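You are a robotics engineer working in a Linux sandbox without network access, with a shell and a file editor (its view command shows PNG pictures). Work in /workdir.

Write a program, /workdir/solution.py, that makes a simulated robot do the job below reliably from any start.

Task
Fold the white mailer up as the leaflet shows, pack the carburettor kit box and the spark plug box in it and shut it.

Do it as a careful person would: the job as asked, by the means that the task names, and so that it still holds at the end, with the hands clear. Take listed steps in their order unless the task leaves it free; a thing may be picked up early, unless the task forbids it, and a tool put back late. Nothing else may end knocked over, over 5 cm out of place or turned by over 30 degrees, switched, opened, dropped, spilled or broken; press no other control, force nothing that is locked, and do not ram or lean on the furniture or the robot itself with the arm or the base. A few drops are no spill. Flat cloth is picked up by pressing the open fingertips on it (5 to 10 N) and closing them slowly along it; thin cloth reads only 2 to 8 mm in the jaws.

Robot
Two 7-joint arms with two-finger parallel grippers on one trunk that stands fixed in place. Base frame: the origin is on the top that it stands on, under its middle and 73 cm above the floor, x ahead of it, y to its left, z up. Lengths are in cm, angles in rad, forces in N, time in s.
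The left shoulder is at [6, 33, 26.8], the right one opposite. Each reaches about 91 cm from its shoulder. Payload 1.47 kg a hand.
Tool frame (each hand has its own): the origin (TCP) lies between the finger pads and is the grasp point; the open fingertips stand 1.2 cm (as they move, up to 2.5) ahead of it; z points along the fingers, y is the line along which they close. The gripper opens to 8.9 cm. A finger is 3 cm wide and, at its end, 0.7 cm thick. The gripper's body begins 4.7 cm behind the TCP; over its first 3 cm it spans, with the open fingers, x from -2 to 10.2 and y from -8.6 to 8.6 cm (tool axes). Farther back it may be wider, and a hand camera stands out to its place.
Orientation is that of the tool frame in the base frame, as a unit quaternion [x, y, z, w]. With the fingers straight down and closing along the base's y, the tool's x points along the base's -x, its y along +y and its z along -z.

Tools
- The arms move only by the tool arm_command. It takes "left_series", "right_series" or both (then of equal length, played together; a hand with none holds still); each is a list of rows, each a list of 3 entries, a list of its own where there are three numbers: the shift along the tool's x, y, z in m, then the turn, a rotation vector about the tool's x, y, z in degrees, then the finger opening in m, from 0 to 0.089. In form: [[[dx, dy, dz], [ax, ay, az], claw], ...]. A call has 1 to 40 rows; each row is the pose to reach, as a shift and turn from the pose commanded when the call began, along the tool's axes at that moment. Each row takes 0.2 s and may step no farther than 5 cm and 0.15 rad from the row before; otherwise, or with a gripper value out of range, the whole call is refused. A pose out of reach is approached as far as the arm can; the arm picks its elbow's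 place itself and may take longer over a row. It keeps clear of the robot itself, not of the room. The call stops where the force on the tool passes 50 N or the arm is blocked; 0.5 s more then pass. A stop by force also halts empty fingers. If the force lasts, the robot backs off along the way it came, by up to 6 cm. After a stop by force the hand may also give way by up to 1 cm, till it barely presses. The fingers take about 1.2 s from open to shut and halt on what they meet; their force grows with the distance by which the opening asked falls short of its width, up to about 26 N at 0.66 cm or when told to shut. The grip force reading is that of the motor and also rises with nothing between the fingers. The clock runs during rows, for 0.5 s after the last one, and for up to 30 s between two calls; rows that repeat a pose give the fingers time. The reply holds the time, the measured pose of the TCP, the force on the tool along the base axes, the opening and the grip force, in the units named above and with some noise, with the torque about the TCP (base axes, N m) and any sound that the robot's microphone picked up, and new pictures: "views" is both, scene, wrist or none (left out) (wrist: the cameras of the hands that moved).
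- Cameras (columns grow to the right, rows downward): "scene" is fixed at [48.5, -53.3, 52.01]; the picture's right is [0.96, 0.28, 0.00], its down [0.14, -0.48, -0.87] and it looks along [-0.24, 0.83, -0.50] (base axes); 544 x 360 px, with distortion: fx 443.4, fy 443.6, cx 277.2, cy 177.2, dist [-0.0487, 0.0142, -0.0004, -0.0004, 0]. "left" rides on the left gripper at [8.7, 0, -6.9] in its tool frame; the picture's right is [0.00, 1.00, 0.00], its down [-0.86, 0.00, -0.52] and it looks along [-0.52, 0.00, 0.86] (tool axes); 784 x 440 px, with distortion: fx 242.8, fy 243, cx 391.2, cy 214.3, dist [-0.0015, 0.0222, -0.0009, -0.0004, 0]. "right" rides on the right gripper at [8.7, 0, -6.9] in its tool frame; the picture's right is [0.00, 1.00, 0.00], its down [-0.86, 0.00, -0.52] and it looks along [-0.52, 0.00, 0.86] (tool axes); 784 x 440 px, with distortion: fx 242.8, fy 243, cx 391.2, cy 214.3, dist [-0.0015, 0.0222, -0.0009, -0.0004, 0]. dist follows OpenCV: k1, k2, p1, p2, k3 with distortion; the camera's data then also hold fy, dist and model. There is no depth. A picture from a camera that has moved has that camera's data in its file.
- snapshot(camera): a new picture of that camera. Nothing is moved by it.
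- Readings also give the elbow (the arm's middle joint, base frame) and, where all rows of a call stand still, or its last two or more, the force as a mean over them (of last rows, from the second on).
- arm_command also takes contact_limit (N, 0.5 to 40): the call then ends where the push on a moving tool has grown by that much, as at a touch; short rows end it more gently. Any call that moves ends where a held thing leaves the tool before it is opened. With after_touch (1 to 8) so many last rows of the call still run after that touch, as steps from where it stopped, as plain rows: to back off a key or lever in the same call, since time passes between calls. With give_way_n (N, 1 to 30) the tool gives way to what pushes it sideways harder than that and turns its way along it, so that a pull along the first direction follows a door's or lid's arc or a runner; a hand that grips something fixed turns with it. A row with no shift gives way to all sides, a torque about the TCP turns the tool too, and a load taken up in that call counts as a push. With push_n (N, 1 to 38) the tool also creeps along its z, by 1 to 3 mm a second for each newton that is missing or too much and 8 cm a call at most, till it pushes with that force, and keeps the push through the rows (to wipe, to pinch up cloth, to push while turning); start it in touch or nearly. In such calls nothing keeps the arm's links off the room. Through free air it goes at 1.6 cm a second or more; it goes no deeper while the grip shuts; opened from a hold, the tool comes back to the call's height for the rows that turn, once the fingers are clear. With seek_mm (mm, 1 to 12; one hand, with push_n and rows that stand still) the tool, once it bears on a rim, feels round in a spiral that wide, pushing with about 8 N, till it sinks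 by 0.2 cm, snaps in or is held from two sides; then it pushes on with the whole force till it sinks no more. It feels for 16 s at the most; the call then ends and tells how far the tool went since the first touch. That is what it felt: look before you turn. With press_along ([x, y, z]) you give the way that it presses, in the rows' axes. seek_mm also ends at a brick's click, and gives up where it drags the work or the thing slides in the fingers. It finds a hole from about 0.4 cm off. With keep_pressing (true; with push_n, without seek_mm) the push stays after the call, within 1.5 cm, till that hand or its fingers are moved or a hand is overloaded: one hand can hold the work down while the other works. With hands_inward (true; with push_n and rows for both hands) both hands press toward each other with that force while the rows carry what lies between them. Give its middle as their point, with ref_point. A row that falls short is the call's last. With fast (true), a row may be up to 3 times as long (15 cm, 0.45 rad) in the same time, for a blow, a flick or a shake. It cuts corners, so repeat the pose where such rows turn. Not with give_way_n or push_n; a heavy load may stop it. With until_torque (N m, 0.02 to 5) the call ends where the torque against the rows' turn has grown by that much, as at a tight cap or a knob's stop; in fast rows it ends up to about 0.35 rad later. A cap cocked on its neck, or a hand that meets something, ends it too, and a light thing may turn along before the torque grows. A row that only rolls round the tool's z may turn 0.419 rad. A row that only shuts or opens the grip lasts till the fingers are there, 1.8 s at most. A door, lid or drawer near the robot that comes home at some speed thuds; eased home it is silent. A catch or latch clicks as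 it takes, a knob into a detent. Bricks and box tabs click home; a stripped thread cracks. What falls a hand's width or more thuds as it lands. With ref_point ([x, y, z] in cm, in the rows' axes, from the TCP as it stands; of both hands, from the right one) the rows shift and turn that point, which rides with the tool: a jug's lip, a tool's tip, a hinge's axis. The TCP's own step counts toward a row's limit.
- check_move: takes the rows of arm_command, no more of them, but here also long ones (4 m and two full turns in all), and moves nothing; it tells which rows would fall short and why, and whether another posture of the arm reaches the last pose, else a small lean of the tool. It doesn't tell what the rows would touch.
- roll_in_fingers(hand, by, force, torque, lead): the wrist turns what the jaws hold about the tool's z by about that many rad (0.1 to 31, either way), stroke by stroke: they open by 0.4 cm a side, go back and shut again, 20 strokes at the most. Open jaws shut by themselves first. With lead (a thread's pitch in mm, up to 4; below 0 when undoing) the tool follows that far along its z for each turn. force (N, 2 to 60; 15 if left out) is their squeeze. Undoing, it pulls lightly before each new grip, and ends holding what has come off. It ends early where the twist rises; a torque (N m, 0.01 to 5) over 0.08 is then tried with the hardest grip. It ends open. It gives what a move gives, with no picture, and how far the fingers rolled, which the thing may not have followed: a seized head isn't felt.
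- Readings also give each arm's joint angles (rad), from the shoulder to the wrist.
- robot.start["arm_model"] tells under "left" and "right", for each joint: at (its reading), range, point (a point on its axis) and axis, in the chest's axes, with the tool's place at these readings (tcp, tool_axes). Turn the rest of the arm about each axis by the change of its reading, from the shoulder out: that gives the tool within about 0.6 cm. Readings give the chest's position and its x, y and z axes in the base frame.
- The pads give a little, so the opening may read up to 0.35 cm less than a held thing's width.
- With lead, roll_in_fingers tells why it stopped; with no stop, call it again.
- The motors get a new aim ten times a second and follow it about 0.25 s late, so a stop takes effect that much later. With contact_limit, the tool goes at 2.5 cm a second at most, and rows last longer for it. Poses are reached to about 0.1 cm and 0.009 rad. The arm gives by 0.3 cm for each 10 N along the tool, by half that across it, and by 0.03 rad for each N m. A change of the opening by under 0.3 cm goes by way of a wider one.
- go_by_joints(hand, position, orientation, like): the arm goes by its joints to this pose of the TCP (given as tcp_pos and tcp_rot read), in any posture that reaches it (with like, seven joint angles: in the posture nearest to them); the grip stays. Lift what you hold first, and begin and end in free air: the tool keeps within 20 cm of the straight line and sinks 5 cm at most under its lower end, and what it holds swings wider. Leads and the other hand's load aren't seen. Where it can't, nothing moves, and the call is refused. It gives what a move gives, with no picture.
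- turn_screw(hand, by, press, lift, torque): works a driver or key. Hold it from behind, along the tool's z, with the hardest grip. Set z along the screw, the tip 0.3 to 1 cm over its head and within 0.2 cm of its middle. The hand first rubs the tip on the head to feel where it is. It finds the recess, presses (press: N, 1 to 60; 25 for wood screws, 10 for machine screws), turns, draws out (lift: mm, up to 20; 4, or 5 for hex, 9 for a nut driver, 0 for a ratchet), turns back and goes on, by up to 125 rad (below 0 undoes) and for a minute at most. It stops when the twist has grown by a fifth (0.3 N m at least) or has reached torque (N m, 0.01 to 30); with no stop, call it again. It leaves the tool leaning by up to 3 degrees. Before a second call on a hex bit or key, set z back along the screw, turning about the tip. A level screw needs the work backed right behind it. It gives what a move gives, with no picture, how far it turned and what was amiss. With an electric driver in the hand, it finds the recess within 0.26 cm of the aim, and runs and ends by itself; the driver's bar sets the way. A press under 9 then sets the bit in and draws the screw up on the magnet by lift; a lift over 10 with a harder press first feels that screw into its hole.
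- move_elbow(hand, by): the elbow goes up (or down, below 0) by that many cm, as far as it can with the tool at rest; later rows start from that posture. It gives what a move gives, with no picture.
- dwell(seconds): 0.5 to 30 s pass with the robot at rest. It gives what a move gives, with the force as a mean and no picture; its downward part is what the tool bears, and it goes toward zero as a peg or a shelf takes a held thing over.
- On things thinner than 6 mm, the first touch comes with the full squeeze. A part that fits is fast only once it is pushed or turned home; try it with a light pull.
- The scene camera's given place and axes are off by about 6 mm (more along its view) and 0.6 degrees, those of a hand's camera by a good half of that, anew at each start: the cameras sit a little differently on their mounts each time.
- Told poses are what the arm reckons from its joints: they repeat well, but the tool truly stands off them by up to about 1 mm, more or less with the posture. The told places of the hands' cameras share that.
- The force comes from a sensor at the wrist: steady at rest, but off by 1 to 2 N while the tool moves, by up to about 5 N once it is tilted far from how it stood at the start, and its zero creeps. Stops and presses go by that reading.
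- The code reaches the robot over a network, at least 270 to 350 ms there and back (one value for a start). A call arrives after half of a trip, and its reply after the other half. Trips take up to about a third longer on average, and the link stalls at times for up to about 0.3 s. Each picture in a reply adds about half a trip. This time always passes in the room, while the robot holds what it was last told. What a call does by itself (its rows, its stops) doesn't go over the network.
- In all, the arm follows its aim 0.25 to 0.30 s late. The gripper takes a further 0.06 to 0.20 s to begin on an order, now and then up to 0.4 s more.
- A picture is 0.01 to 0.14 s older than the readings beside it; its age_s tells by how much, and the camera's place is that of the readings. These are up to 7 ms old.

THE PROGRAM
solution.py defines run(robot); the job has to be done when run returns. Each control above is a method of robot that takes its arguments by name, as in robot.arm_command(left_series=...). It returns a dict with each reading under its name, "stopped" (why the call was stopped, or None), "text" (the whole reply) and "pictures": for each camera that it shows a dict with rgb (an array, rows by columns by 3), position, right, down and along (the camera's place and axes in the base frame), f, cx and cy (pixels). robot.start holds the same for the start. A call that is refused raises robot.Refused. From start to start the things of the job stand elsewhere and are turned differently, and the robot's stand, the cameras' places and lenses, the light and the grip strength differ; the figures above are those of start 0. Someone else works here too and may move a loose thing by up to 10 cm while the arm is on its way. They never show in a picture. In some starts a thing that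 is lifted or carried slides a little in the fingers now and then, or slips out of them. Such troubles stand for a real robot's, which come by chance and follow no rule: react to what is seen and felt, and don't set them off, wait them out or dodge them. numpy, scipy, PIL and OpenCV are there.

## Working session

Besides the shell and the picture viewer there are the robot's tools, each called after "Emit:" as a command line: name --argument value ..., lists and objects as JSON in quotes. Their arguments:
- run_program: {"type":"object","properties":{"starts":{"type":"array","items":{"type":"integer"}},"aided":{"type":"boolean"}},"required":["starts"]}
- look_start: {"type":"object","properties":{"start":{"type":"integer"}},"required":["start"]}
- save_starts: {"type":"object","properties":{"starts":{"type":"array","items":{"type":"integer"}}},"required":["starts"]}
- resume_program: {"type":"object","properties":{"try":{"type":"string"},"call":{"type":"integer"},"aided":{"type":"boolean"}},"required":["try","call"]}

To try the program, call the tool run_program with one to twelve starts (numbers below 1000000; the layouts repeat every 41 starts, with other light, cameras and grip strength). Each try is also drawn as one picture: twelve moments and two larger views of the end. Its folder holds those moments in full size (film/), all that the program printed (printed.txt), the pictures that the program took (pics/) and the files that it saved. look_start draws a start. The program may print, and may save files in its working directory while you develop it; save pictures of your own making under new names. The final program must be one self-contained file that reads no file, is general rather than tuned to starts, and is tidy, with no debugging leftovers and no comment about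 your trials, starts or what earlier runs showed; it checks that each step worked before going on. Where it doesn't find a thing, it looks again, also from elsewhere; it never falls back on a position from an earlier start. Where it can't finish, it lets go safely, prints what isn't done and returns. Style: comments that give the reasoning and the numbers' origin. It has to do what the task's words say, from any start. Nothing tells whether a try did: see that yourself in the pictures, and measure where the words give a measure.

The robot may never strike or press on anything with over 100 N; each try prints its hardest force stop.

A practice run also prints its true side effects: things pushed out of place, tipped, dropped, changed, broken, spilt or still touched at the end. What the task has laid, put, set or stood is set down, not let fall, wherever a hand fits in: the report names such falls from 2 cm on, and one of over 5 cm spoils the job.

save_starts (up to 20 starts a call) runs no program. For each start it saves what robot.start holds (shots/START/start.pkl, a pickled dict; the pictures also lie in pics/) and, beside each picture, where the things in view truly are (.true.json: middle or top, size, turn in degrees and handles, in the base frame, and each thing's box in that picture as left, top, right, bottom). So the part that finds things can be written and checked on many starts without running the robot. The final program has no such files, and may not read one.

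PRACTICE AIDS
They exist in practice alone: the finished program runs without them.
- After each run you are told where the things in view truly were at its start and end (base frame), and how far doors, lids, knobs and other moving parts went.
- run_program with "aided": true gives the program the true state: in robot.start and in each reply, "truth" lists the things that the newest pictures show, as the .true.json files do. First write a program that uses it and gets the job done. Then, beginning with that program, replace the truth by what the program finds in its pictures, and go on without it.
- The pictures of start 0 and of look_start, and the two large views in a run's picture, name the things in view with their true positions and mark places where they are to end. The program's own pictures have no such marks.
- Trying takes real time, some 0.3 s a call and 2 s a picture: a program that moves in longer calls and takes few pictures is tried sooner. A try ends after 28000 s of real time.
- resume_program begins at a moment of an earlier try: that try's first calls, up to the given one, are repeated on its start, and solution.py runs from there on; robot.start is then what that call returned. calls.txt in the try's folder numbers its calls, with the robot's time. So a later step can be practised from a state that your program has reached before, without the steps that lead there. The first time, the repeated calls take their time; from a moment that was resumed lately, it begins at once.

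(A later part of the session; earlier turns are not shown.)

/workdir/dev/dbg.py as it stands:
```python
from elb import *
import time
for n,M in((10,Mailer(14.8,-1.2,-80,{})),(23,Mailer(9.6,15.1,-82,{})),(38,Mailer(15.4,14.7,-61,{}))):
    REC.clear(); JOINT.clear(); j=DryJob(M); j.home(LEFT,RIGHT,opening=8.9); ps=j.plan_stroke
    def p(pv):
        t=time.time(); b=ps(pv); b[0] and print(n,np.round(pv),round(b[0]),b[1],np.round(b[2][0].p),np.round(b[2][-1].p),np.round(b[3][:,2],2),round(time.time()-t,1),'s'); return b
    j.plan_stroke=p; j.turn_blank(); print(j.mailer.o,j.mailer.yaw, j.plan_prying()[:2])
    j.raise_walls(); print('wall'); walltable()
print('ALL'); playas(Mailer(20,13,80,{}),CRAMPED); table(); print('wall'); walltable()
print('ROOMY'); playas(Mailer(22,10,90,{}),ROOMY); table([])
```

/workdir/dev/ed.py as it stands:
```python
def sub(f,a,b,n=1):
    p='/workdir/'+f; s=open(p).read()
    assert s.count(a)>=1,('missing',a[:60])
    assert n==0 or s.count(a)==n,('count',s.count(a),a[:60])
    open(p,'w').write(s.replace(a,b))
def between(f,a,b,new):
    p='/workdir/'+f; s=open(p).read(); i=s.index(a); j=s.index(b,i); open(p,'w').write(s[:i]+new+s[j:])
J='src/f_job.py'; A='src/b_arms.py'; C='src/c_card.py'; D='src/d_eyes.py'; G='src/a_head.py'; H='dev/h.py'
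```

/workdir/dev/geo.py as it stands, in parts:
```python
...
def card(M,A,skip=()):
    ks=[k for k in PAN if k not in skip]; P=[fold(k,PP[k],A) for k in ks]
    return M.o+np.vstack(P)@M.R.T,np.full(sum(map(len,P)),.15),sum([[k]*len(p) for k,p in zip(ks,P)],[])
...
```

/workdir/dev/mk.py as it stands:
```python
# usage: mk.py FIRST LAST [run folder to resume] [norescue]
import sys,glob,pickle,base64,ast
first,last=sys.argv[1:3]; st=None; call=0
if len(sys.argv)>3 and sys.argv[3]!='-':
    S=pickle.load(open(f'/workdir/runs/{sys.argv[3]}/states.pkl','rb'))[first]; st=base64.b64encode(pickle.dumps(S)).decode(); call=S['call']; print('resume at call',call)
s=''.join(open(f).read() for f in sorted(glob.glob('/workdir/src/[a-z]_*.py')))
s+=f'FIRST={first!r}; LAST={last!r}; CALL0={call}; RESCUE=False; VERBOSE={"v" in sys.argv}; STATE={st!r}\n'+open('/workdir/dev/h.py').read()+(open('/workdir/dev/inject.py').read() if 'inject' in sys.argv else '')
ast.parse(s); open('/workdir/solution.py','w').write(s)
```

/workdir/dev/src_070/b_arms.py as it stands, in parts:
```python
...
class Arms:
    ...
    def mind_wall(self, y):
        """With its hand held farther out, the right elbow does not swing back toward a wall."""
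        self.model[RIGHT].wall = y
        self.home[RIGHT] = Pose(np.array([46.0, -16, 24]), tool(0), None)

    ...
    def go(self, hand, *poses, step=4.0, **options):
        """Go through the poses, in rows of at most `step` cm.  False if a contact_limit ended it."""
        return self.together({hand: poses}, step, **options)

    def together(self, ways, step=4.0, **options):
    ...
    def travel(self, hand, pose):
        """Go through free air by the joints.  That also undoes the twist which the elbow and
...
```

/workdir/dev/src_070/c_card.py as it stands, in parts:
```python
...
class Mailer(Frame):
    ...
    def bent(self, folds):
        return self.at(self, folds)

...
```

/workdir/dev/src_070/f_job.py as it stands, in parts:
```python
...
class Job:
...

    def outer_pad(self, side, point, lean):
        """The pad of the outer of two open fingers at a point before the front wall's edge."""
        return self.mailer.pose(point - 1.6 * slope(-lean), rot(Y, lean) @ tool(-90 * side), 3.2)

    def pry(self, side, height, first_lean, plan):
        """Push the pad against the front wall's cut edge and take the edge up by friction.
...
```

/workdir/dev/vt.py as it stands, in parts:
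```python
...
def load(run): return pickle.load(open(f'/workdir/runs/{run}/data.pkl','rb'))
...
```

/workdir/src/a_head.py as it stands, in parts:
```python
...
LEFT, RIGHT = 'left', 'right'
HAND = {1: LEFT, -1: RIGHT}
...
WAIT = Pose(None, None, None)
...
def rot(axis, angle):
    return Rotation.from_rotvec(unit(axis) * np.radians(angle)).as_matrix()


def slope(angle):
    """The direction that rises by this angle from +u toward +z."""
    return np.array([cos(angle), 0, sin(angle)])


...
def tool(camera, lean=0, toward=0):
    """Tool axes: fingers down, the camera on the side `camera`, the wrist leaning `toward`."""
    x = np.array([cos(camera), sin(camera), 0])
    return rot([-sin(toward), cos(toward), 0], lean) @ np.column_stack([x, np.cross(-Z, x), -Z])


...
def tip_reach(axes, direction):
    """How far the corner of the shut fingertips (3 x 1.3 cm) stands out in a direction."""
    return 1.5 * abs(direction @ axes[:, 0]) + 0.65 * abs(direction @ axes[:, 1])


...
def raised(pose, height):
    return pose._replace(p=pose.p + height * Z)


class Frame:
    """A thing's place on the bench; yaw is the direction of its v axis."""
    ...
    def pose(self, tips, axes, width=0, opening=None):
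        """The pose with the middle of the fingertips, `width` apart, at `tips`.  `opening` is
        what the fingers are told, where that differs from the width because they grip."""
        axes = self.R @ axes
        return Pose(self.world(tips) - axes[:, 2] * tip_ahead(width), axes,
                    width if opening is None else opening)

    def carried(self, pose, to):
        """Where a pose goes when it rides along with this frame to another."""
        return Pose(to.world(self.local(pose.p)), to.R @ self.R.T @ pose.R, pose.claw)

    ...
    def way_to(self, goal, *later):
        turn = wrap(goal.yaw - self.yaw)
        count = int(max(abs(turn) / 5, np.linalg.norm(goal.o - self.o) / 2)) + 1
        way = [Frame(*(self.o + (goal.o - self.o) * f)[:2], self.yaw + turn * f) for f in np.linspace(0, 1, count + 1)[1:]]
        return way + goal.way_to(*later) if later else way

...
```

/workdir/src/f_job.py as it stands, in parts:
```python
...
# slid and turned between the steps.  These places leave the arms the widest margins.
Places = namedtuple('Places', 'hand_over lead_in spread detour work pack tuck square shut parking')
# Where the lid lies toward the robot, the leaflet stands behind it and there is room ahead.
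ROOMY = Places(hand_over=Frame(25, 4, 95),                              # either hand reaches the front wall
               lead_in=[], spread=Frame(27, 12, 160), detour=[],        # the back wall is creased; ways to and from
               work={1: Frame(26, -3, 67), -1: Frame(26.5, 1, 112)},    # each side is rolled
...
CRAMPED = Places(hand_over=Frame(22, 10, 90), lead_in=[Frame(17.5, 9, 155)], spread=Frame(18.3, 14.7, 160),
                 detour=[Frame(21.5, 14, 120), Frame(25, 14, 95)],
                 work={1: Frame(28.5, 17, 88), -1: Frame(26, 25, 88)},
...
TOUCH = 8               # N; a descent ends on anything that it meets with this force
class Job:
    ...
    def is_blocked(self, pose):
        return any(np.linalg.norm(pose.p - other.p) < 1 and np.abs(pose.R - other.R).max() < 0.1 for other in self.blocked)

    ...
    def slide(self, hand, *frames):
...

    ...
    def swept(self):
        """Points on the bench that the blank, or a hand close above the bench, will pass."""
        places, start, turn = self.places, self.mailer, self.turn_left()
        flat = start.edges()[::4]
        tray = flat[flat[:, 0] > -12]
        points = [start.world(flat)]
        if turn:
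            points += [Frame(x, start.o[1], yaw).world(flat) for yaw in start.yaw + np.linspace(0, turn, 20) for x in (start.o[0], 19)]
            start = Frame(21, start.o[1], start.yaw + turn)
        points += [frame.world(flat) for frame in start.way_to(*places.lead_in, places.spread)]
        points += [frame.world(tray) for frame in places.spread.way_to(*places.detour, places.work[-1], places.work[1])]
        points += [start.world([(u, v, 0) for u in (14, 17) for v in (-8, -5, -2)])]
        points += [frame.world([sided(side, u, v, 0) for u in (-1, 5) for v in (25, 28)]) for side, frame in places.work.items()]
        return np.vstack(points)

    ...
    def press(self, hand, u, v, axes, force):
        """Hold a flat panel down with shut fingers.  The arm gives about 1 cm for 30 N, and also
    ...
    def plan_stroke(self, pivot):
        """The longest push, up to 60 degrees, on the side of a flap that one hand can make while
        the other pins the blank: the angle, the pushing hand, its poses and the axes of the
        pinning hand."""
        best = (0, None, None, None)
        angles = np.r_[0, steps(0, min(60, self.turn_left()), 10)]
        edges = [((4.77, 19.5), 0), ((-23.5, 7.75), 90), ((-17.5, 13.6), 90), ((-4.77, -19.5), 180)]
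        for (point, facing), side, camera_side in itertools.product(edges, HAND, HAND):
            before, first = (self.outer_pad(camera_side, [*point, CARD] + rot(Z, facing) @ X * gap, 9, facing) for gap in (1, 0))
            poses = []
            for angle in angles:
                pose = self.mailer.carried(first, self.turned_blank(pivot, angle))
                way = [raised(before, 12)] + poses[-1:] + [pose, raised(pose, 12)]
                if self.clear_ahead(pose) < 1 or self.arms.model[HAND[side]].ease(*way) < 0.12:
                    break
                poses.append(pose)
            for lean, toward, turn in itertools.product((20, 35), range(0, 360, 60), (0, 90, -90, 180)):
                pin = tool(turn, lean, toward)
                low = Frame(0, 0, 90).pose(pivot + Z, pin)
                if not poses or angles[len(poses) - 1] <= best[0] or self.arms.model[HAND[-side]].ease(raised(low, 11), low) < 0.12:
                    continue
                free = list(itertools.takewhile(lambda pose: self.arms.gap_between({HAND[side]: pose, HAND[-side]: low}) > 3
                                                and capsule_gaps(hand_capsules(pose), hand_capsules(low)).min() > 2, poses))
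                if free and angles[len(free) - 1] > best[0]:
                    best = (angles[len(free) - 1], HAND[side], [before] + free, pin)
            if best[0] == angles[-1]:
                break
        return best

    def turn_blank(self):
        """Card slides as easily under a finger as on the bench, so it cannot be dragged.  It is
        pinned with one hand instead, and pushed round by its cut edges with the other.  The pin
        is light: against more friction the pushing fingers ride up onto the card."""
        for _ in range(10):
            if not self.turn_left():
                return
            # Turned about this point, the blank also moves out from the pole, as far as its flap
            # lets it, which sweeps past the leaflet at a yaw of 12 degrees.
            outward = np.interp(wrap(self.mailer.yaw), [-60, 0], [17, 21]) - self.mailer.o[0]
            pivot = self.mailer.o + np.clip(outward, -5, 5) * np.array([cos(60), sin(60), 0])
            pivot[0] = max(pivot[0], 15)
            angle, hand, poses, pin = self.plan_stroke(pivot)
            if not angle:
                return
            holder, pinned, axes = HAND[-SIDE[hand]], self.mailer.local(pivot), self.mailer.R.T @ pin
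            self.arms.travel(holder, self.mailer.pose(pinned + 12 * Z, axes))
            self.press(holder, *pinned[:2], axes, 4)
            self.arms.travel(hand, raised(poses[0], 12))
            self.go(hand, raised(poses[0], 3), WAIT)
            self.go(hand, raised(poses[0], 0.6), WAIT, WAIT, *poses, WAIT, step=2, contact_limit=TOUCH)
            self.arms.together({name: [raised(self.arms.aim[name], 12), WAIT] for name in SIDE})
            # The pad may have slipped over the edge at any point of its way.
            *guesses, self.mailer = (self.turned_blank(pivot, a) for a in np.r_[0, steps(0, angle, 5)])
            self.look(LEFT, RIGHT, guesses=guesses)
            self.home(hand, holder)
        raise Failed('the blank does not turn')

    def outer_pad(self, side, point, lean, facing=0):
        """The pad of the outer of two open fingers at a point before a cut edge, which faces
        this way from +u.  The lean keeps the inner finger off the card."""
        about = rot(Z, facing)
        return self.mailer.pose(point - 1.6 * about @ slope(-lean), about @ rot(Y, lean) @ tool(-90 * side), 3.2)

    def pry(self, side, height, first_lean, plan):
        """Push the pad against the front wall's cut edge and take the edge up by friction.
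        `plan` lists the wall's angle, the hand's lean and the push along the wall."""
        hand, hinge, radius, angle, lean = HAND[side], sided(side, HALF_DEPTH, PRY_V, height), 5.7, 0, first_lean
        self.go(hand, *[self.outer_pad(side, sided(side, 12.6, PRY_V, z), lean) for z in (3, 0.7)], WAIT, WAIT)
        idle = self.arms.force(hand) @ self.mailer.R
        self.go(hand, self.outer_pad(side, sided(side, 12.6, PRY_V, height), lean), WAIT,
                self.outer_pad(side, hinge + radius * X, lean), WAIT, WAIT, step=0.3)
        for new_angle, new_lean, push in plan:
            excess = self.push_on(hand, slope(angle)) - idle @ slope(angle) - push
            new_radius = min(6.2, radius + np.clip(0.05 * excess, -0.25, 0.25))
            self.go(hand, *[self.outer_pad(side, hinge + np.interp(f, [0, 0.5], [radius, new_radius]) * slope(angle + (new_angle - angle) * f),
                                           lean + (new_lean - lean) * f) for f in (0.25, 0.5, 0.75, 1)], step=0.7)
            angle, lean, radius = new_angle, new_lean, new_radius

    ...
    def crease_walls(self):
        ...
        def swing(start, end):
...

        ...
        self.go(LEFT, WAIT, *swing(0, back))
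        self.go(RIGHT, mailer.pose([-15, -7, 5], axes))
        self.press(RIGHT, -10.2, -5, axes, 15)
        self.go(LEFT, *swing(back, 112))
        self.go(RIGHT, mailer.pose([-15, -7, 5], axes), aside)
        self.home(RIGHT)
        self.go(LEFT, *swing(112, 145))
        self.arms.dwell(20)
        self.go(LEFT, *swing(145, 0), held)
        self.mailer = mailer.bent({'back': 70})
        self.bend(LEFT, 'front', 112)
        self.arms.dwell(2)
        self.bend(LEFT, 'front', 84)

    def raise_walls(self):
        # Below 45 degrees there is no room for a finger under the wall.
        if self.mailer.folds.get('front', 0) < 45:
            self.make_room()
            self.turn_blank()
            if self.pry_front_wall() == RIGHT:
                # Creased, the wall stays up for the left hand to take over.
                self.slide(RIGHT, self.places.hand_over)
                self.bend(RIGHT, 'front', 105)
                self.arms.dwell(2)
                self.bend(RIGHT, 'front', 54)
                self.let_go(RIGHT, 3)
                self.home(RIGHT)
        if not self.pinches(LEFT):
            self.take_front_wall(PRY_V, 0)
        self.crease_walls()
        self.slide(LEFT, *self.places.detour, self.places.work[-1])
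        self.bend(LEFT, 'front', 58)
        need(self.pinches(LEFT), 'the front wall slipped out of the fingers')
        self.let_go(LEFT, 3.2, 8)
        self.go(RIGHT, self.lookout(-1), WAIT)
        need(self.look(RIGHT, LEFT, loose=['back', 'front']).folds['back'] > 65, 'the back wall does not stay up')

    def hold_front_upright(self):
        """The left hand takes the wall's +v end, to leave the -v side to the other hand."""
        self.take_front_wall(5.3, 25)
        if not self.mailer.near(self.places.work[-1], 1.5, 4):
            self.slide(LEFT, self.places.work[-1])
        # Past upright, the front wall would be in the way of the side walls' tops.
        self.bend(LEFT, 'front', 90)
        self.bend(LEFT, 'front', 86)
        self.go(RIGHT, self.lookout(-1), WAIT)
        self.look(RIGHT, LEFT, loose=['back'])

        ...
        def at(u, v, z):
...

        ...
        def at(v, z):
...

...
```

Emit:
resume_program --try "071_start38" --call 68 --aided true

```text
start 38: the program ran to its end; ended at 277 s after 67 calls; force stops 0; side effects: none; picture: runs/074_start38/film.png
truly, at the start (base frame, cm): white mailer middle [15.4, 14.7, 0.2], turned -61.0 degrees; carburettor kit box middle [12.8, -7.5, 0.9], turned 166.0 degrees; spark plug box middle [13.7, 61.0, 1.1], turned -87.0 degrees; leaflet middle [52.1, 15.8, 13.3], turned -99.0 degrees; white mailer right lid wing middle [34.8, 13.4, 0.2], turned to 0.0 degrees (shut 90.0, open 0.0); white mailer right back ear middle [27.9, 8.8, 0.2], turned to 0.0 degrees (shut 90.0, open 0.0); white mailer right inner wall middle [24.6, -2.3, 0.2], turned to -0.0 degrees (shut 90.0, open 0.0); white mailer right wall top middle [23.0, 0.7, 0.2], turned to -0.0 degrees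 (shut 90.0, open 0.0); white mailer tuck flap middle [36.6, 26.3, 0.2], turned to -0.0 degrees (shut 90.0, open 0.0); white mailer lid middle [29.8, 22.6, 0.2], turned to -0.0 degrees (shut 90.0, open 0.0); white mailer right outer wall middle [21.3, 3.8, 0.2], turned to -0.0 degrees (shut 90.0, open 0.0); white mailer back wall middle [22.7, 18.7, 0.2], turned to -0.0 degrees (shut 90.0, open 0.0); grease tin middle [67.0, -19.0, 3.1], turned -90.0 degrees
truly, at the end (base frame, cm): white mailer middle [20.6, 19.0, 0.2], turned -33.0 degrees; carburettor kit box middle [34.3, 54.8, 0.9], turned 167.0 degrees; white mailer inside top [20.8, 19.4, 0.3], turned -33.0 degrees; white mailer front wall middle [16.1, 12.1, 0.2], turned to 0.0 degrees (shut 90.0, open 0.0); white mailer left front ear middle [6.7, 18.2, 0.2], turned to 0.0 degrees (shut 90.0, open 0.0); white mailer right inner wall middle [36.9, 8.6, 0.2], turned to 0.1 degrees (shut 90.0, open 0.0); white mailer right wall top middle [34.0, 10.4, 0.2], turned to -0.1 degrees (shut 90.0, open 0.0); white mailer right front ear middle [25.7, 6.1, 0.2], turned to 0.0 degrees (shut 90.0, open 0.0); white mailer left outer wall middle [10.0, 25.8, 0.2], turned to 0.0 degrees (shut 90.0, open 0.0); white mailer right outer wall middle [31.1, 12.3, 0.2], turned to 0.0 degrees (shut 90.0, open 0.0); white mailer back wall middle [25.1, 26.0, 0.2], turned to -0.0 degrees (shut 90.0, open 0.0); white mailer left wall top middle [7.1, 27.6, 0.2], turned to -0.0 degrees (shut 90.0, open 0.0); white mailer left back ear middle [15.5, 32.0, 0.2], turned to 0.0 degrees (shut 90.0, open 0.0); white mailer right back ear middle [34.4, 19.8, 0.2], turned to 0.0 degrees (shut 90.0, open 0.0); white mailer left inner wall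 middle [4.2, 29.5, 0.2], turned to -0.0 degrees (shut 90.0, open 0.0); white mailer lid middle [29.4, 32.9, 0.2], turned to 0.0 degrees (shut 90.0, open 0.0)
truly, parts that move: white mailer right lid wing turns from 90 (shut) to 0 (open) degrees: 0 at the start, 0 to 0 on the way, 0 at the end; white mailer right back ear turns from 90 (shut) to 0 (open) degrees: 0 at the start, 0 to 0 on the way, 0 at the end; white mailer right inner wall turns from 90 (shut) to 0 (open) degrees: -0 at the start, -0 to 0.1 on the way, 0.1 at the end; white mailer right wall top turns from 90 (shut) to 0 (open) degrees: -0 at the start, -0.1 to -0 on the way, -0.1 at the end; white mailer tuck flap turns from 90 (shut) to 0 (open) degrees: -0 at the start, -0 to -0 on the way, -0 at the end; white mailer lid turns from 90 (shut) to 0 (open) degrees: -0 at the start, -0 to -0 on the way, 0 at the end; white mailer right outer wall turns from 90 (shut) to 0 (open) degrees: -0 at the start, -0 to -0 on the way, 0 at the end; white mailer back wall turns from 90 (shut) to 0 (open) degrees: -0 at the start, -0 to -0 on the way, -0 at the end
pad6 0.03 False [[0.2, 1.4], [0.8, 2.3], [3.9, 6.5], [0.9, 0.9], [0.2, -0.1], [0.1, 0.0]] edge moved -2.36 of -2.97; turn 4.0 shift [-1.  -0.1  0. ]
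pad6 -0.06 False [[2.0, 5.4], [5.3, 8.6], [4.0, 6.0], [4.2, 6.7], [3.7, 6.4], [-0.2, 3.3]] edge moved -2.42 of -2.97; turn 4.0 shift [-1.1 -0.2  0. ]
flat-10 -0.03 True [[1.2, 3.4], [2.9, 4.2], [3.1, 5.1], [1.9, 3.5], [3.0, 4.3], [3.3, 4.7]] edge moved -3.36 of -2.97; turn 6.0 shift [-1.3  0.1  0. ]
flat-25 -0.03 True [[-0.1, 0.5], [-0.2, -0.2], [0.4, -0.3], [0.1, -0.1], [0.5, 0.1], [2.0, 5.1]] edge moved -3.07 of -2.97; turn 5.0 shift [-1.4  0.2  0. ]
flat0 -0.02 False [[1.7, 3.2], [2.4, 3.9], [2.8, 4.4], [2.5, 4.2], [3.2, 4.4], [0.0, 0.0]] edge moved -2.22 of -2.97; turn 4.0 shift [-0.8  0.   0. ]
narrow-12 -0.03 True [[1.6, 4.1], [2.5, 3.7], [2.4, 3.6], [2.5, 4.3], [2.4, 3.3], [2.6, 3.6]] edge moved -2.92 of -2.97; turn 5.0 shift [-1.2  0.1  0. ]
```

```bash
cd /workdir/dev; cat > e75.py <<'EOF'
from ed import *
sub(J,"'hand_over lead_in spread detour work","'hand_over lead_in spread lead_out work")
sub(J,"spread=Frame(27, 12, 160), detour=[],        #","spread=Frame(27, 12, 160), lead_out=[],      #")
sub(J,"detour=[Frame(21.5, 14, 120), Frame(25, 14, 95)],","lead_out=[Frame(22.3, 12.2, 145), Frame(26.9, 9.5, 130), Frame(31.5, 12, 90)],")
sub(J,"places.spread.way_to(*places.detour, ","places.spread.way_to(*places.lead_out, ")
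sub(J,"self.slide(LEFT, *self.places.detour, self.places.work[-1])","self.slide(LEFT, self.places.work[-1])")
sub(J,"""        self.go(LEFT, *swing(145, 0), held)
        self.mailer = mailer.bent({'back': 70})
""","""        # The lid stays flat till it is out from under the pole's foot.
        down, way = swing(145, 80), mailer.way_to(mailer, *self.places.lead_out)
        self.go(LEFT, *down, *[mailer.carried(down[-1], frame) for frame in way],
                *[mailer.carried(pose, way[-1]) for pose in swing(80, 0) + [held]])
        self.mailer = mailer.at(way[-1], {'back': 70})
""")
between(J,"    def outer_pad(self, side, point, lean, facing=0):","    def pry(self",
'''    def outer_pad(self, side, point, lean):
        """The pad of the outer of two open fingers at a point before the front wall's edge."""
        return self.mailer.pose(point - 1.6 * slope(-lean), rot(Y, lean) @ tool(-90 * side), 3.2)

''')
between(J,"        edges = [((4.77, 19.5), 0)","            for angle in angles:",
'''        edges = [((4.77, 19.5, 0), 0), ((-23.5, 7.75, 0), 90), ((-17.5, 13.6, 0), 90), ((-4.77, -19.5, 0), 180)]
        for (point, facing), side, camera in itertools.product(edges, HAND, (0, 90, 180, 270)):
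            # The fingertips trail, and brush the bench; else they wedge onto the card.
            axes, outward = tool(camera, 13, facing + 180), rot(Z, facing) @ X
            tips = point + tip_reach(axes, outward) * outward + (tip_reach(axes, Z) - 0.05) * Z
            before, first, poses = self.mailer.pose(tips + outward, axes), self.mailer.pose(tips, axes), []
            if self.is_blocked(raised(before, 12)):
                continue
''')
between(J,"            self.arms.travel(holder, self.mailer.pose(pinned + 12 * Z, axes))\n            self.press(holder, *pinned","            self.arms.together({name: [raised(self.arms.aim[name], 12)",
'''            self.blocked.append(raised(poses[0], 12))
            self.arms.travel(holder, self.mailer.pose(pinned + 12 * Z, axes))
            self.arms.travel(hand, self.blocked[-1])
            self.blocked.pop()
            self.press(holder, *pinned[:2], axes, 2.5)
            self.go(hand, raised(poses[0], 3), WAIT)
            self.go(hand, raised(poses[0], 0.6), WAIT, WAIT, *poses, WAIT, step=2, contact_limit=2 * TOUCH)
''')
sub(J,"# The pad may have slipped","# The fingers may have slipped")
sub(A,"np.array([46.0, -16, 24])","np.array([50.0, -29, 25])")
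EOF
python e75.py; timeout 400 python dbg.py 2>&1 | tail -70
```

```text
10 [16.  1.  0.] 60 left [ 35. -13.   3.] [37. 10.  3.] [ 0.17 -0.3  -0.94] 4.4 s
10 [18.  1.  0.] 60 right [ 33. -14.   3.] [38.  7.  3.] [ 0.17  0.3  -0.94] 12.4 s
10 [20. -0.  0.] 40 left [39.  6.  3.] [30. 17.  3.] [ 0.17 -0.3  -0.94] 1.1 s
[20.56486424 -1.35837647  0.        ] 80.0 (np.float64(0.1777551101071757), 1)
wall
pry_front_wall<raise_walls 1.6 ([17, -7, 15], [-18, -39, 44], np.float64(0.8))
23 [15. 19.  0.] 50 left [34.  9.  3.] [35. 28.  3.] [ 0.17  0.3  -0.94] 24.9 s
23 [17. 16.  0.] 60 right [28. -3.  3.] [39. 17.  3.] [ 0.17  0.3  -0.94] 10.4 s
23 [20. 14.  0.] 26 left [39. 16.  3.] [36. 25.  3.] [ 0.34 -0.   -0.94] 14.6 s
[19.78451952 12.22951925  0.        ] 54.0 (np.float64(0.1576701455095133), -1)
wall
38 [16. 16.  0.] 60 right [20. -5.  2.] [36. 10.  2.] [ 0.17  0.3  -0.94] 9.9 s
38 [19. 18.  0.] 60 left [36.  8.  3.] [36. 28.  3.] [ 0.17  0.3  -0.94] 1.1 s
[20.93333333 14.7         0.        ] 59.0 (np.float64(0.14709618224088025), 1)
wall
ALL
crease_walls<raise_walls L10m=0.7 L23m=-0.1 L38m=0.6
press<crease_walls<raise_walls L10m=0.7 L23m=-0.1 L38m=0.6
crease_walls<raise_walls L10m=0.7 L23m=-0.1 L38m=0.6
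home<crease_walls<raise_walls L10m=0.7 L23m=-0.1 L38m=0.6
crease_walls<raise_walls L10m=0.7 L23m=-0.1 L38m=0.6
fold_ears<clasp_ears<first_side er=-0.0
let_go<shut_lid L38r=0.5
shut_lid el=0.1
wall
ROOMY
```

```bash
cd /workdir/dev; python mk.py survey shut_lid
```

```text
(no output)
```

Emit:
run_program --starts '[10,23,38,12]' --aided true

```text
start 10: the program ran to its end; ended at 1756 s after 621 calls; force stops 1, the hardest at 50 N; side effects: none; picture: runs/075_start10/film.png
truly, at the start (base frame, cm): white mailer middle [14.8, -1.2, 0.2], turned -80.0 degrees; carburettor kit box middle [21.2, -31.5, 0.9], turned 37.0 degrees; white mailer inside top [15.2, -1.1, 0.3], turned -80.0 degrees; spark plug box middle [23.3, 43.3, 1.1], turned 4.0 degrees; leaflet middle [51.9, 5.0, 13.3], turned -85.0 degrees; white mailer right lid wing middle [32.8, -8.7, 0.2], turned to 0.0 degrees (shut 90.0, open 0.0); white mailer tuck flap middle [38.7, 2.9, 0.2], turned to -0.0 degrees (shut 90.0, open 0.0); white mailer right back ear middle [24.8, -10.9, 0.2], turned to 0.0 degrees (shut 90.0, open 0.0); white mailer lid middle [31.0, 1.6, 0.2], turned to -0.0 degrees (shut 90.0, open 0.0); white mailer left lid wing middle [29.2, 12.0, 0.2], turned to 0.0 degrees (shut 90.0, open 0.0); white mailer back wall middle [23.0, 0.2, 0.2], turned to -0.0 degrees (shut 90.0, open 0.0); white mailer right wall top middle [17.6, -17.0, 0.2], turned to -0.0 degrees (shut 90.0, open 0.0); white mailer right inner wall middle [18.2, -20.3, 0.2], turned to -0.0 degrees (shut 90.0, open 0.0); white mailer right outer wall middle [17.0, -13.5, 0.2], turned to -0.0 degrees (shut 90.0, open 0.0); white mailer left back ear middle [21.0, 11.3, 0.2],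 turned to 0.0 degrees (shut 90.0, open 0.0); grease tin middle [67.0, -39.0, 3.1], turned -90.0 degrees
truly, at the end (base frame, cm): grease tin middle [67.0, -39.0, 3.1], turned -90.0 degrees; white mailer right wall top middle [23.4, 9.8, 6.5], turned to 90.0 degrees (shut 90.0, open 0.0); white mailer right front ear middle [26.6, 9.9, 3.4], turned to 89.4 degrees (shut 90.0, open 0.0); white mailer right outer wall middle [23.4, 10.2, 3.3], turned to 89.6 degrees (shut 90.0, open 0.0); hand cleaner tin middle [66.0, -51.0, 5.0], turned -90.0 degrees; white mailer right inner wall middle [23.4, 9.5, 3.4], turned to 89.3 degrees (shut 90.0, open 0.0); white mailer right lid wing middle [23.3, 9.0, 3.9], turned to 89.0 degrees (shut 90.0, open 0.0); leaflet middle [55.1, 3.4, 13.3], turned -86.0 degrees; washing basket middle [32.5, -53.0, 4.3], turned -90.0 degrees; blue t-shirt middle [33.3, -55.3, 4.8], its own corners (two of the hem, then the upper outer ends) [[42.7, -54.4, 0.8], [32.3, -57.2, 0.6], [41.4, -42.4, 1.6], [40.2, -61.2, 0.5]], the middle of its top edge [22.3, -52.0, 0.9], 12% lying open; white mailer left front ear middle [26.9, -8.2, 3.4], turned to 89.4 degrees (shut 90.0, open 0.0); white mailer left wall top middle [23.7, -8.2, 6.4], turned to 92.4 degrees (shut 90.0, open 0.0); white mailer left outer wall middle [23.7, -8.5, 3.3], turned to 89.6 degrees (shut 90.0, open 0.0); white mailer lid middle [23.5, 0.8, 6.2], turned to 91.4 degrees (shut 90.0, open 0.0); white mailer left inner wall middle [23.7, -7.8, 3.4], turned to 87.1 degrees (shut 90.0, open 0.0); white mailer left lid wing middle [23.5, -7.4, 3.9], turned to 88.9 degrees (shut 90.0, open 0.0)
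truly, parts that move: white mailer right lid wing turns from 90 (shut) to 0 (open) degrees: 0 at the start, -0.3 to 91.7 on the way, 89 at the end; white mailer tuck flap turns from 90 (shut) to 0 (open) degrees: -0 at the start, -0 to 111.8 on the way, 88 at the end; white mailer right back ear turns from 90 (shut) to 0 (open) degrees: 0 at the start, 0 to 172 on the way, 89.5 at the end; white mailer lid turns from 90 (shut) to 0 (open) degrees: -0 at the start, -0 to 91.5 on the way, 91.4 at the end; white mailer left lid wing turns from 90 (shut) to 0 (open) degrees: 0 at the start, 0 to 91.8 on the way, 88.9 at the end; white mailer back wall turns from 90 (shut) to 0 (open) degrees: -0 at the start, -0 to 139.8 on the way, 91.2 at the end; white mailer right wall top turns from 90 (shut) to 0 (open) degrees: -0 at the start, -0.1 to 98.7 on the way, 90 at the end; white mailer right inner wall turns from 90 (shut) to 0 (open) degrees: -0 at the start, -0 to 109.6 on the way, 89.3 at the end
! 81 ['turn_blank:1191', 'raise_walls:1316'] ['stopped in row 7 (right hand): the force on the tool passed its limit at 50 N (the readings are from after the']
Trouble: stopped in row 7 (right hand): the force on the tool passed its limit at 50 N (the readings are from after the stop); the commanded pose is now the measured one.
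  withdraw at call 81
Trouble: the blank does not turn.
  withdraw at call 214
Trouble: the blank does not turn.
  withdraw at call 344
ALL DONE 1756.0

start 23: the program ran to its end; ended at 471 s after 117 calls; force stops 0; side effects: none; picture: runs/075_start23/film.png
truly, at the start (base frame, cm): white mailer middle [9.6, 15.1, 0.2], turned -82.0 degrees; carburettor kit box middle [26.8, -1.5, 0.9], turned 13.0 degrees; white mailer inside top [10.0, 15.2, 0.3], turned -82.0 degrees; spark plug box middle [6.2, 65.6, 1.1], turned 146.0 degrees; leaflet middle [52.3, 22.4, 13.3], turned -99.0 degrees; white mailer tuck flap middle [33.6, 18.6, 0.2], turned to -0.0 degrees (shut 90.0, open 0.0); white mailer right lid wing middle [27.4, 7.1, 0.2], turned to 0.0 degrees (shut 90.0, open 0.0); white mailer lid middle [25.9, 17.5, 0.2], turned to -0.0 degrees (shut 90.0, open 0.0); white mailer right back ear middle [19.3, 5.2, 0.2], turned to 0.0 degrees (shut 90.0, open 0.0); grease tin middle [67.0, -19.0, 3.1], turned -90.0 degrees; white mailer back wall middle [17.8, 16.3, 0.2], turned to -0.0 degrees (shut 90.0, open 0.0); white mailer left lid wing middle [24.3, 27.9, 0.2], turned to 0.0 degrees (shut 90.0, open 0.0); blue tray middle [29.5, 104.0, 1.8], turned -90.0 degrees; white mailer right wall top middle [11.9, -0.7, 0.2], turned to -0.0 degrees (shut 90.0, open 0.0); white mailer right outer wall middle [11.4, 2.7, 0.2], turned to -0.0 degrees (shut 90.0, open 0.0); white mailer right inner wall middle [12.4, -4.1, 0.2], turned to -0.0 degrees (shut 90.0, open 0.0)
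truly, at the end (base frame, cm): white mailer middle [12.5, 14.4, 0.2], turned -24.0 degrees; carburettor kit box middle [26.6, 51.3, 0.9], turned -11.0 degrees; white mailer inside top [12.7, 14.8, 0.3], turned -24.0 degrees; spark plug box middle [26.2, 56.0, 1.1], turned 180.0 degrees; white mailer tuck flap middle [22.5, 36.5, 0.2], turned to -0.0 degrees (shut 90.0, open 0.0); hand cleaner tin middle [66.0, -31.0, 5.0], turned -90.0 degrees; white mailer right lid wing middle [28.9, 25.1, 0.2], turned to 0.0 degrees (shut 90.0, open 0.0); white mailer lid middle [19.3, 29.4, 0.2], turned to 0.0 degrees (shut 90.0, open 0.0); blue t-shirt middle [33.3, -35.3, 4.8], its own corners (two of the hem, then the upper outer ends) [[42.7, -34.4, 0.8], [32.3, -37.2, 0.6], [41.4, -22.4, 1.6], [40.2, -41.2, 0.5]], the middle of its top edge [22.3, -32.0, 0.9], 12% lying open; washing basket middle [32.5, -33.0, 4.3], turned -90.0 degrees; grinding paste tin middle [63.0, -42.0, 2.4], turned -90.0 degrees; grease tin middle [67.0, -19.0, 3.1], turned -90.0 degrees; leaflet middle [52.3, 22.4, 13.3], turned -99.0 degrees; white mailer right back ear middle [26.2, 17.2, 0.2], turned to 0.1 degrees (shut 90.0, open 0.0); white mailer back wall middle [16.0, 22.0, 0.2], turned to 0.0 degrees (shut 90.0, open 0.0); white mailer left lid wing middle [9.7, 33.7, 0.2], turned to 0.0 degrees (shut 90.0, open 0.0)
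truly, parts that move: white mailer tuck flap turns from 90 (shut) to 0 (open) degrees: -0 at the start, -0 to -0 on the way, -0 at the end; white mailer right lid wing turns from 90 (shut) to 0 (open) degrees: 0 at the start, 0 to 0 on the way, 0 at the end; white mailer lid turns from 90 (shut) to 0 (open) degrees: -0 at the start, -0 to -0 on the way, 0 at the end; white mailer right back ear turns from 90 (shut) to 0 (open) degrees: 0 at the start, 0 to 0.1 on the way, 0.1 at the end; white mailer back wall turns from 90 (shut) to 0 (open) degrees: -0 at the start, -0 to -0 on the way, 0 at the end; white mailer left lid wing turns from 90 (shut) to 0 (open) degrees: 0 at the start, 0 to 0 on the way, 0 at the end; white mailer right wall top turns from 90 (shut) to 0 (open) degrees: -0 at the start, -0 to -0 on the way, -0 at the end; white mailer right outer wall turns from 90 (shut) to 0 (open) degrees: -0 at the start, -0 to -0 on the way, 0 at the end
carton off spark plug box [3.69798733 0.88568719]
Trouble: the front wall is out of reach.
  withdraw at call 97
Trouble: the front wall is out of reach.
  withdraw at call 103
Trouble: the front wall is out of reach.
  withdraw at call 107
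Trouble: the front wall is out of reach.
  withdraw at call 111
Trouble: the front wall is out of reach.
  withdraw at call 115
FAILED in raise_walls 117

start 38: the program ran to its end; ended at 1024 s after 379 calls; force stops 0; side effects: none; picture: runs/075_start38/film.png
truly, at the start (base frame, cm): white mailer middle [15.4, 14.7, 0.2], turned -61.0 degrees; carburettor kit box middle [12.8, -7.5, 0.9], turned 166.0 degrees; spark plug box middle [13.7, 61.0, 1.1], turned -87.0 degrees; leaflet middle [52.1, 15.8, 13.3], turned -99.0 degrees; white mailer right lid wing middle [34.8, 13.4, 0.2], turned to 0.0 degrees (shut 90.0, open 0.0); white mailer right back ear middle [27.9, 8.8, 0.2], turned to 0.0 degrees (shut 90.0, open 0.0); white mailer right inner wall middle [24.6, -2.3, 0.2], turned to -0.0 degrees (shut 90.0, open 0.0); white mailer right wall top middle [23.0, 0.7, 0.2], turned to -0.0 degrees (shut 90.0, open 0.0); white mailer tuck flap middle [36.6, 26.3, 0.2], turned to -0.0 degrees (shut 90.0, open 0.0); white mailer lid middle [29.8, 22.6, 0.2], turned to -0.0 degrees (shut 90.0, open 0.0); white mailer right outer wall middle [21.3, 3.8, 0.2], turned to -0.0 degrees (shut 90.0, open 0.0); white mailer back wall middle [22.7, 18.7, 0.2], turned to -0.0 degrees (shut 90.0, open 0.0); grease tin middle [67.0, -19.0, 3.1], turned -90.0 degrees
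truly, at the end (base frame, cm): hand cleaner tin middle [66.0, -31.0, 5.0], turned -90.0 degrees; blue t-shirt middle [33.3, -35.3, 4.8], its own corners (two of the hem, then the upper outer ends) [[42.7, -34.4, 0.8], [32.3, -37.2, 0.6], [41.4, -22.4, 1.6], [40.2, -41.2, 0.5]], the middle of its top edge [22.3, -32.0, 0.9], 12% lying open; washing basket middle [32.5, -33.0, 4.3], turned -90.0 degrees; grinding paste tin middle [63.0, -42.0, 2.4], turned -90.0 degrees; grease tin middle [67.0, -19.0, 3.1], turned -90.0 degrees; white mailer right wall top middle [23.2, 9.5, 6.5], turned to 89.9 degrees (shut 90.0, open 0.0); white mailer right front ear middle [26.4, 9.5, 3.4], turned to 89.4 degrees (shut 90.0, open 0.0); white mailer right outer wall middle [23.2, 9.8, 3.3], turned to 89.6 degrees (shut 90.0, open 0.0); white mailer right inner wall middle [23.3, 9.1, 3.4], turned to 89.5 degrees (shut 90.0, open 0.0); white mailer right lid wing middle [23.1, 8.7, 3.9], turned to 89.0 degrees (shut 90.0, open 0.0); white mailer left front ear middle [26.9, -8.5, 3.4], turned to 89.4 degrees (shut 90.0, open 0.0); leaflet middle [56.6, 12.8, 13.3], turned -89.0 degrees; white mailer left wall top middle [23.7, -8.6, 6.4], turned to 93.1 degrees (shut 90.0, open 0.0); white mailer left outer wall middle [23.7, -8.9, 3.3], turned to 89.6 degrees (shut 90.0, open 0.0); white mailer left inner wall middle [23.7, -8.2, 3.4], turned to 86.3 degrees (shut 90.0, open 0.0); white mailer left lid wing middle [23.5, -7.8, 3.9], turned to 89.0 degrees (shut 90.0, open 0.0)
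truly, parts that move: white mailer right lid wing turns from 90 (shut) to 0 (open) degrees: 0 at the start, -0.1 to 91.9 on the way, 89 at the end; white mailer right back ear turns from 90 (shut) to 0 (open) degrees: 0 at the start, 0 to 172 on the way, 89.5 at the end; white mailer right inner wall turns from 90 (shut) to 0 (open) degrees: -0 at the start, -0 to 109.2 on the way, 89.5 at the end; white mailer right wall top turns from 90 (shut) to 0 (open) degrees: -0 at the start, -0.1 to 97 on the way, 89.9 at the end; white mailer tuck flap turns from 90 (shut) to 0 (open) degrees: -0 at the start, -0.5 to 111.7 on the way, 88 at the end; white mailer lid turns from 90 (shut) to 0 (open) degrees: -0 at the start, -0 to 91.5 on the way, 91.4 at the end; white mailer right outer wall turns from 90 (shut) to 0 (open) degrees: -0 at the start, -0 to 90.6 on the way, 89.6 at the end; white mailer back wall turns from 90 (shut) to 0 (open) degrees: -0 at the start, -0 to 139.4 on the way, 91.2 at the end
REFUSED ['turn_blank:1186', 'raise_walls:1316'] it found no way there; nothing moved
REFUSED ['turn_blank:1186', 'raise_walls:1316'] it found no way there; nothing moved
Trouble: the right hand cannot go to [19. 26. 14.].
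  withdraw at call 102
REFUSED ['turn_blank:1186', 'raise_walls:1316'] it found no way there; nothing moved
REFUSED ['turn_blank:1186', 'raise_walls:1316'] it found no way there; nothing moved
Trouble: the right hand cannot go to [19. 26. 14.].
  withdraw at call 109
REFUSED ['turn_blank:1186', 'raise_walls:1316'] it found no way there; nothing moved
REFUSED ['turn_blank:1186', 'raise_walls:1316'] it found no way there; nothing moved
Trouble: the right hand cannot go to [19. 26. 14.].
  withdraw at call 114
ALL DONE 1023.3

start 12: the program ran to its end; ended at 865 s after 373 calls; force stops 0; side effects: none; picture: runs/075_start12/film.png
truly, at the start (base frame, cm): white mailer middle [25.7, 4.9, 0.2], turned 93.0 degrees; carburettor kit box middle [25.3, 32.6, 0.9], turned -18.0 degrees; white mailer inside top [25.3, 4.9, 0.3], turned 93.0 degrees; spark plug box middle [17.1, -28.6, 1.1], turned -62.0 degrees; white mailer right front ear middle [33.3, 16.5, 0.2], turned to -0.0 degrees (shut 90.0, open 0.0); white mailer right wall top middle [24.9, 20.9, 0.2], turned to -0.0 degrees (shut 90.0, open 0.0); white mailer right outer wall middle [25.1, 17.4, 0.2], turned to -0.0 degrees (shut 90.0, open 0.0); white mailer right inner wall middle [24.8, 24.3, 0.2], turned to -0.0 degrees (shut 90.0, open 0.0); white mailer front wall middle [34.0, 5.3, 0.2], turned to 0.0 degrees (shut 90.0, open 0.0); white mailer left front ear middle [34.4, -5.9, 0.2], turned to -0.0 degrees (shut 90.0, open 0.0); white mailer left wall top middle [26.5, -11.1, 0.2], turned to -0.0 degrees (shut 90.0, open 0.0); white mailer left inner wall middle [26.6, -14.5, 0.2], turned to -0.0 degrees (shut 90.0, open 0.0); white mailer left outer wall middle [26.3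, -7.6, 0.2], turned to -0.0 degrees (shut 90.0, open 0.0); white mailer right back ear middle [17.0, 15.7, 0.2], turned to 0.0 degrees (shut 90.0, open 0.0); white mailer left back ear middle [18.1, -6.7, 0.2], turned to 0.0 degrees (shut 90.0, open 0.0); white mailer back wall middle [17.4, 4.5, 0.2], turned to -0.0 degrees (shut 90.0, open 0.0)
truly, at the end (base frame, cm): white mailer left wall top middle [27.1, -12.1, 6.4], turned to 92.9 degrees (shut 90.0, open 0.0); white mailer left outer wall middle [27.1, -12.4, 3.3], turned to 89.6 degrees (shut 90.0, open 0.0); white mailer left front ear middle [30.3, -12.0, 3.4], turned to 89.4 degrees (shut 90.0, open 0.0); white mailer left lid wing middle [26.9, -11.3, 3.9], turned to 88.3 degrees (shut 90.0, open 0.0); white mailer left inner wall middle [27.1, -11.7, 3.4], turned to 87.2 degrees (shut 90.0, open 0.0); white mailer right wall top middle [26.9, 6.0, 6.5], turned to 90.9 degrees (shut 90.0, open 0.0); white mailer right outer wall middle [26.9, 6.3, 3.3], turned to 89.6 degrees (shut 90.0, open 0.0); white mailer right front ear middle [30.1, 6.0, 3.4], turned to 89.4 degrees (shut 90.0, open 0.0); white mailer right inner wall middle [26.9, 5.6, 3.4], turned to 88.5 degrees (shut 90.0, open 0.0); white mailer right lid wing middle [26.8, 5.2, 3.9], turned to 89.0 degrees (shut 90.0, open 0.0); white mailer lid middle [27.0, -3.0, 6.2], turned to 91.4 degrees (shut 90.0, open 0.0); white mailer front wall middle [32.5, -3.0, 3.3], turned to 84.4 degrees (shut 90.0, open 0.0); white mailer tuck flap middle [31.9, -3.0, 3.2], turned to 88.0 degrees (shut 90.0, open 0.0); white mailer back wall middle [21.9, -3.1, 3.3], turned to 91.2 degrees (shut 90.0, open 0.0); washing basket middle [2.5, 58.0, 4.3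], turned 90.0 degrees; blue t-shirt middle [1.7, 60.3, 4.8], its own corners (two of the hem, then the upper outer ends) [[-7.7, 59.4, 0.8], [2.7, 62.2, 0.6], [-6.4, 47.4, 1.6], [-5.2, 66.2, 0.5]], the middle of its top edge [12.7, 57.0, 0.9], 12% lying open
truly, parts that move: white mailer right front ear turns from 90 (shut) to 0 (open) degrees: -0 at the start, -0 to 164.4 on the way, 89.4 at the end; white mailer right wall top turns from 90 (shut) to 0 (open) degrees: -0 at the start, -0 to 98.6 on the way, 90.9 at the end; white mailer right outer wall turns from 90 (shut) to 0 (open) degrees: -0 at the start, -0 to 90.5 on the way, 89.6 at the end; white mailer right inner wall turns from 90 (shut) to 0 (open) degrees: -0 at the start, -0 to 109.2 on the way, 88.5 at the end; white mailer front wall turns from 90 (shut) to 0 (open) degrees: 0 at the start, -24.2 to 112.2 on the way, 84.4 at the end; white mailer left front ear turns from 90 (shut) to 0 (open) degrees: -0 at the start, -0 to 169.4 on the way, 89.4 at the end; white mailer left wall top turns from 90 (shut) to 0 (open) degrees: -0 at the start, -0 to 98.8 on the way, 92.9 at the end; white mailer left inner wall turns from 90 (shut) to 0 (open) degrees: -0 at the start, -0 to 109.6 on the way, 87.2 at the end
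131 true_up_walls sup 0.66 at [26.4, -3.2] 67 err u-0.24 v-0.03 y0.4 front=94/88 back=87/87
Trouble: the front and back walls do not stand upright.
  withdraw at call 132
Trouble: the front and back walls do not stand upright.
  withdraw at call 180
ALL DONE 865.1
```

```bash
cd /workdir/runs; grep -E ' sup |^==' 075_start12/log.txt | cut -c1-150 | head -40; echo; cat > ../dev/lf.py <<'EOF'
import pickle,sys
for r in sys.argv[1:]:
    last=None
    for d in pickle.load(open(f'/workdir/runs/{r}/data.pkl','rb')):
        t=d['truth'].get('leaflet')
        if t:
            if last is None or t['centre']!=last[1]: print(r,last and last[0],'->',d['call'],d.get('tag'),t['centre'],t['yaw'])
            last=(d['call'],t['centre'])
EOF
python ../dev/lf.py 075_start10 075_start38; for s in 10 38 23; do grep -E 'turn_blank sup|pry_front_wall sup|take_hold sup|crease_walls sup|raise_walls sup' 075_start$s/log.txt | awk '{printf "%s %s %s%s %s | ", $1,substr($2,1,4),$6,$7,$8}'; echo; echo; done
```

```text
== survey 0 0.0
20 survey sup 0.88 at [25.7, 4.9] 93 err u-0.05 v0.05 y-0.0
== raise_walls 20 41.4
55 pry_front_wall sup 0.93 at [25.7, 4.9] 93 err u-0.06 v0.11 y0.1
74 crease_walls sup 0.80 at [27.0, 12.0] 160 err u0.07 v0.02 y-0.3
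95 raise_walls sup 0.77 at [26.2, 1.0] 112 err u0.04 v0.10 y-0.1 front=57/58 back=72/72
== first_side 95 239.3
98 take_hold sup 0.75 at [26.2, 1.0] 112 err u0.06 v0.09 y-0.1 front=57/58
106 hold_front_upright sup 0.80 at [26.3, 1.0] 112 err u-0.01 v0.07 y0.0 back=73/73
114 clasp_ears sup 0.84 at [26.2, 1.0] 112 err u0.03 v0.06 y0.0 back=71/70 fe-=99/96
122 true_up_walls sup 0.82 at [26.6, -3.1] 67 err u-0.15 v0.03 y0.4 front=91/88 back=87/87
125 true_up_walls sup 0.79 at [26.5, -3.1] 67 err u-0.17 v-0.05 y0.5 front=90/88 back=87/87
128 true_up_walls sup 0.77 at [26.4, -3.1] 67 err u-0.24 v-0.05 y0.5 front=90/88 back=87/87
131 true_up_walls sup 0.66 at [26.4, -3.2] 67 err u-0.24 v-0.03 y0.4 front=94/88 back=87/87
142 attempt sup 0.76 at [26.4, -3.2] 67 err u-0.01 v0.03 y0.5 front=61/62 be-=90/76
145 take_hold sup 0.70 at [26.4, -3.2] 67 err u-0.09 v0.06 y0.7 front=59/62 back=81/81 be-=90/76
154 hold_front_upright sup 0.70 at [26.6, 0.9] 112 err u-0.06 v0.08 y0.2 back=76/77
162 clasp_ears sup 0.82 at [26.5, 0.9] 112 err u0.04 v0.03 y0.1 back=71/72 fe-=102/100
170 true_up_walls sup 0.75 at [26.5, -3.0] 67 err u-0.26 v-0.03 y0.9 front=90/88 back=87/86
173 true_up_walls sup 0.75 at [26.4, -3.0] 67 err u-0.19 v-0.01 y0.9 front=90/88 back=87/86
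176 true_up_walls sup 0.76 at [26.3, -3.0] 68 err u-0.16 v-0.07 y-0.1 front=91/88 back=86/86
179 true_up_walls sup 0.73 at [26.3, -3.1] 67 err u-0.22 v-0.07 y0.4 front=91/88 back=87/86
190 attempt sup 0.78 at [26.3, -3.2] 67 err u-0.09 v0.02 y0.0 front=61/62 be-=90/79
193 take_hold sup 0.68 at [26.3, -3.2] 67 err u-0.10 v0.03 y0.0 front=62/62 back=81/82 be-=90/79
202 hold_front_upright sup 0.71 at [26.5, 0.9] 112 err u0.00 v0.12 y0.2 back=77/77
210 clasp_ears sup 0.83 at [26.5, 1.0] 112 err u-0.02 v0.03 y0.1 back=72/72 fe-=103/100
218 true_up_walls sup 0.79 at [26.6, -3.0] 67 err u-0.20 v-0.01 y0.5 front=89/88 back=86/86
== second_side 243 589.6
247 second_side sup 0.55 at [26.4, 1.0] 112 err u0.03 v0.06 y-0.1 front=90/89 back=87/87 t+=90/94 i+=90/86
== pack 280 666.4
283 pack sup 0.57 at [26.4, 1.0] 112 err u-0.18 v0.14 y0.5 i+=90/87 t-=90/94 i-=90/85
295 put_in sup 0.66 at [26.4, 1.0] 112 err u-0.02 v0.05 y0.9 i+=90/87 i-=90/85
304 pack sup 0.59 at [26.4, 1.0] 112 err u-0.19 v0.16 y-0.2 i+=90/87 t-=90/94 i-=90/85
316 put_in sup 0.70 at [26.4, 1.0] 112 err u-0.08 v0.12 y-0.1 i+=90/87 t-=90/94 i-=90/85
325 pack sup 0.60 at [26.6, 0.8] 112 err u-0.26 v0.14 y-0.4 i+=90/87 t-=90/95 i-=90/85
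== crease_tuck 327 755.9
330 take_hold sup 0.52 at [26.6, 0.8] 112 err u-0.15 v0.16 y-0.5 i+=90/87 t-=90/95
337 take_hold sup 0.82 at [26.6, 1.0] 112 err u-0.24 v0.20 y0.4 t-=90/95 i-=90/85
== shut_lid 348 803.5
351 take_hold sup 0.57 at [27.3, -0.2] 90 err u-0.05 v-0.06 y-0.0 lid=8/7 tuck=38/39 t-=90/94 i-=90/86

075_start10 None -> 8 None [51.9, 5.0, 13.3] -85.0
075_start10 350 -> 396 take_hold [55.1, 3.4, 13.3] -86.0
075_start38 None -> 5 None [52.1, 15.8, 13.3] -99.0
075_start38 86 -> 150 take_hold [56.6, 12.8, 13.3] -89.0
45 turn [14.1,0.3] -44 | 58 turn [14.1,0.3] -44 | 71 turn [14.1,0.3] -44 | 103 turn [14.2,0.6] -43 | 115 turn [14.4,0.6] -42 | 127 turn [14.4,0.6] -42 | 139 turn [14.4,0.5] -42 | 151 turn [14.4,0.5] -42 | 163 turn [14.4,0.5] -42 | 176 turn [14.5,0.5] -42 | 188 turn [14.5,0.5] -42 | 200 turn [14.7,0.6] -40 | 212 turn [14.8,0.6] -40 | 232 turn [14.9,0.6] -38 | 244 turn [15.1,0.6] -37 | 257 turn [15.1,0.6] -37 | 269 turn [15.2,0.7] -37 | 281 turn [15.3,0.7] -35 | 293 turn [15.3,0.7] -35 | 305 turn [15.4,0.7] -34 | 317 turn [15.8,0.8] -31 | 330 turn [17.1,4.8] 18 | 342 turn [16.9,7.1] 48 | 362 turn [17.1,7.3] 61 | 374 pry_ [17.1,7.3] 61 | 397 take [21.9,9.9] 91 | 406 crea [18.3,14.7] 160 | 428 rais [25.9,25.1] 88 | 431 take [25.9,25.1] 88 | 526 take [26.0,25.2] 88 | 577 take [24.2,8.0] 85 | 584 take [24.6,12.6] 115 | 598 take [23.8,5.9] 85 | 

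73 turn [16.1,15.1] -51 | 86 turn [17.1,19.0] -1 | 99 turn [16.9,22.8] 43 | 128 pry_ [16.9,22.8] 43 | 151 take [21.9,9.7] 91 | 160 crea [18.2,14.6] 160 | 182 rais [26.1,25.2] 87 | 185 take [26.1,25.2] 87 | 268 take [25.9,25.0] 88 | 329 take [24.2,7.7] 85 | 336 take [24.7,12.6] 115 | 350 take [23.8,6.0] 85 | 

83 turn [10.8,14.5] -41 | 95 turn [12.5,14.4] -24 | 
```

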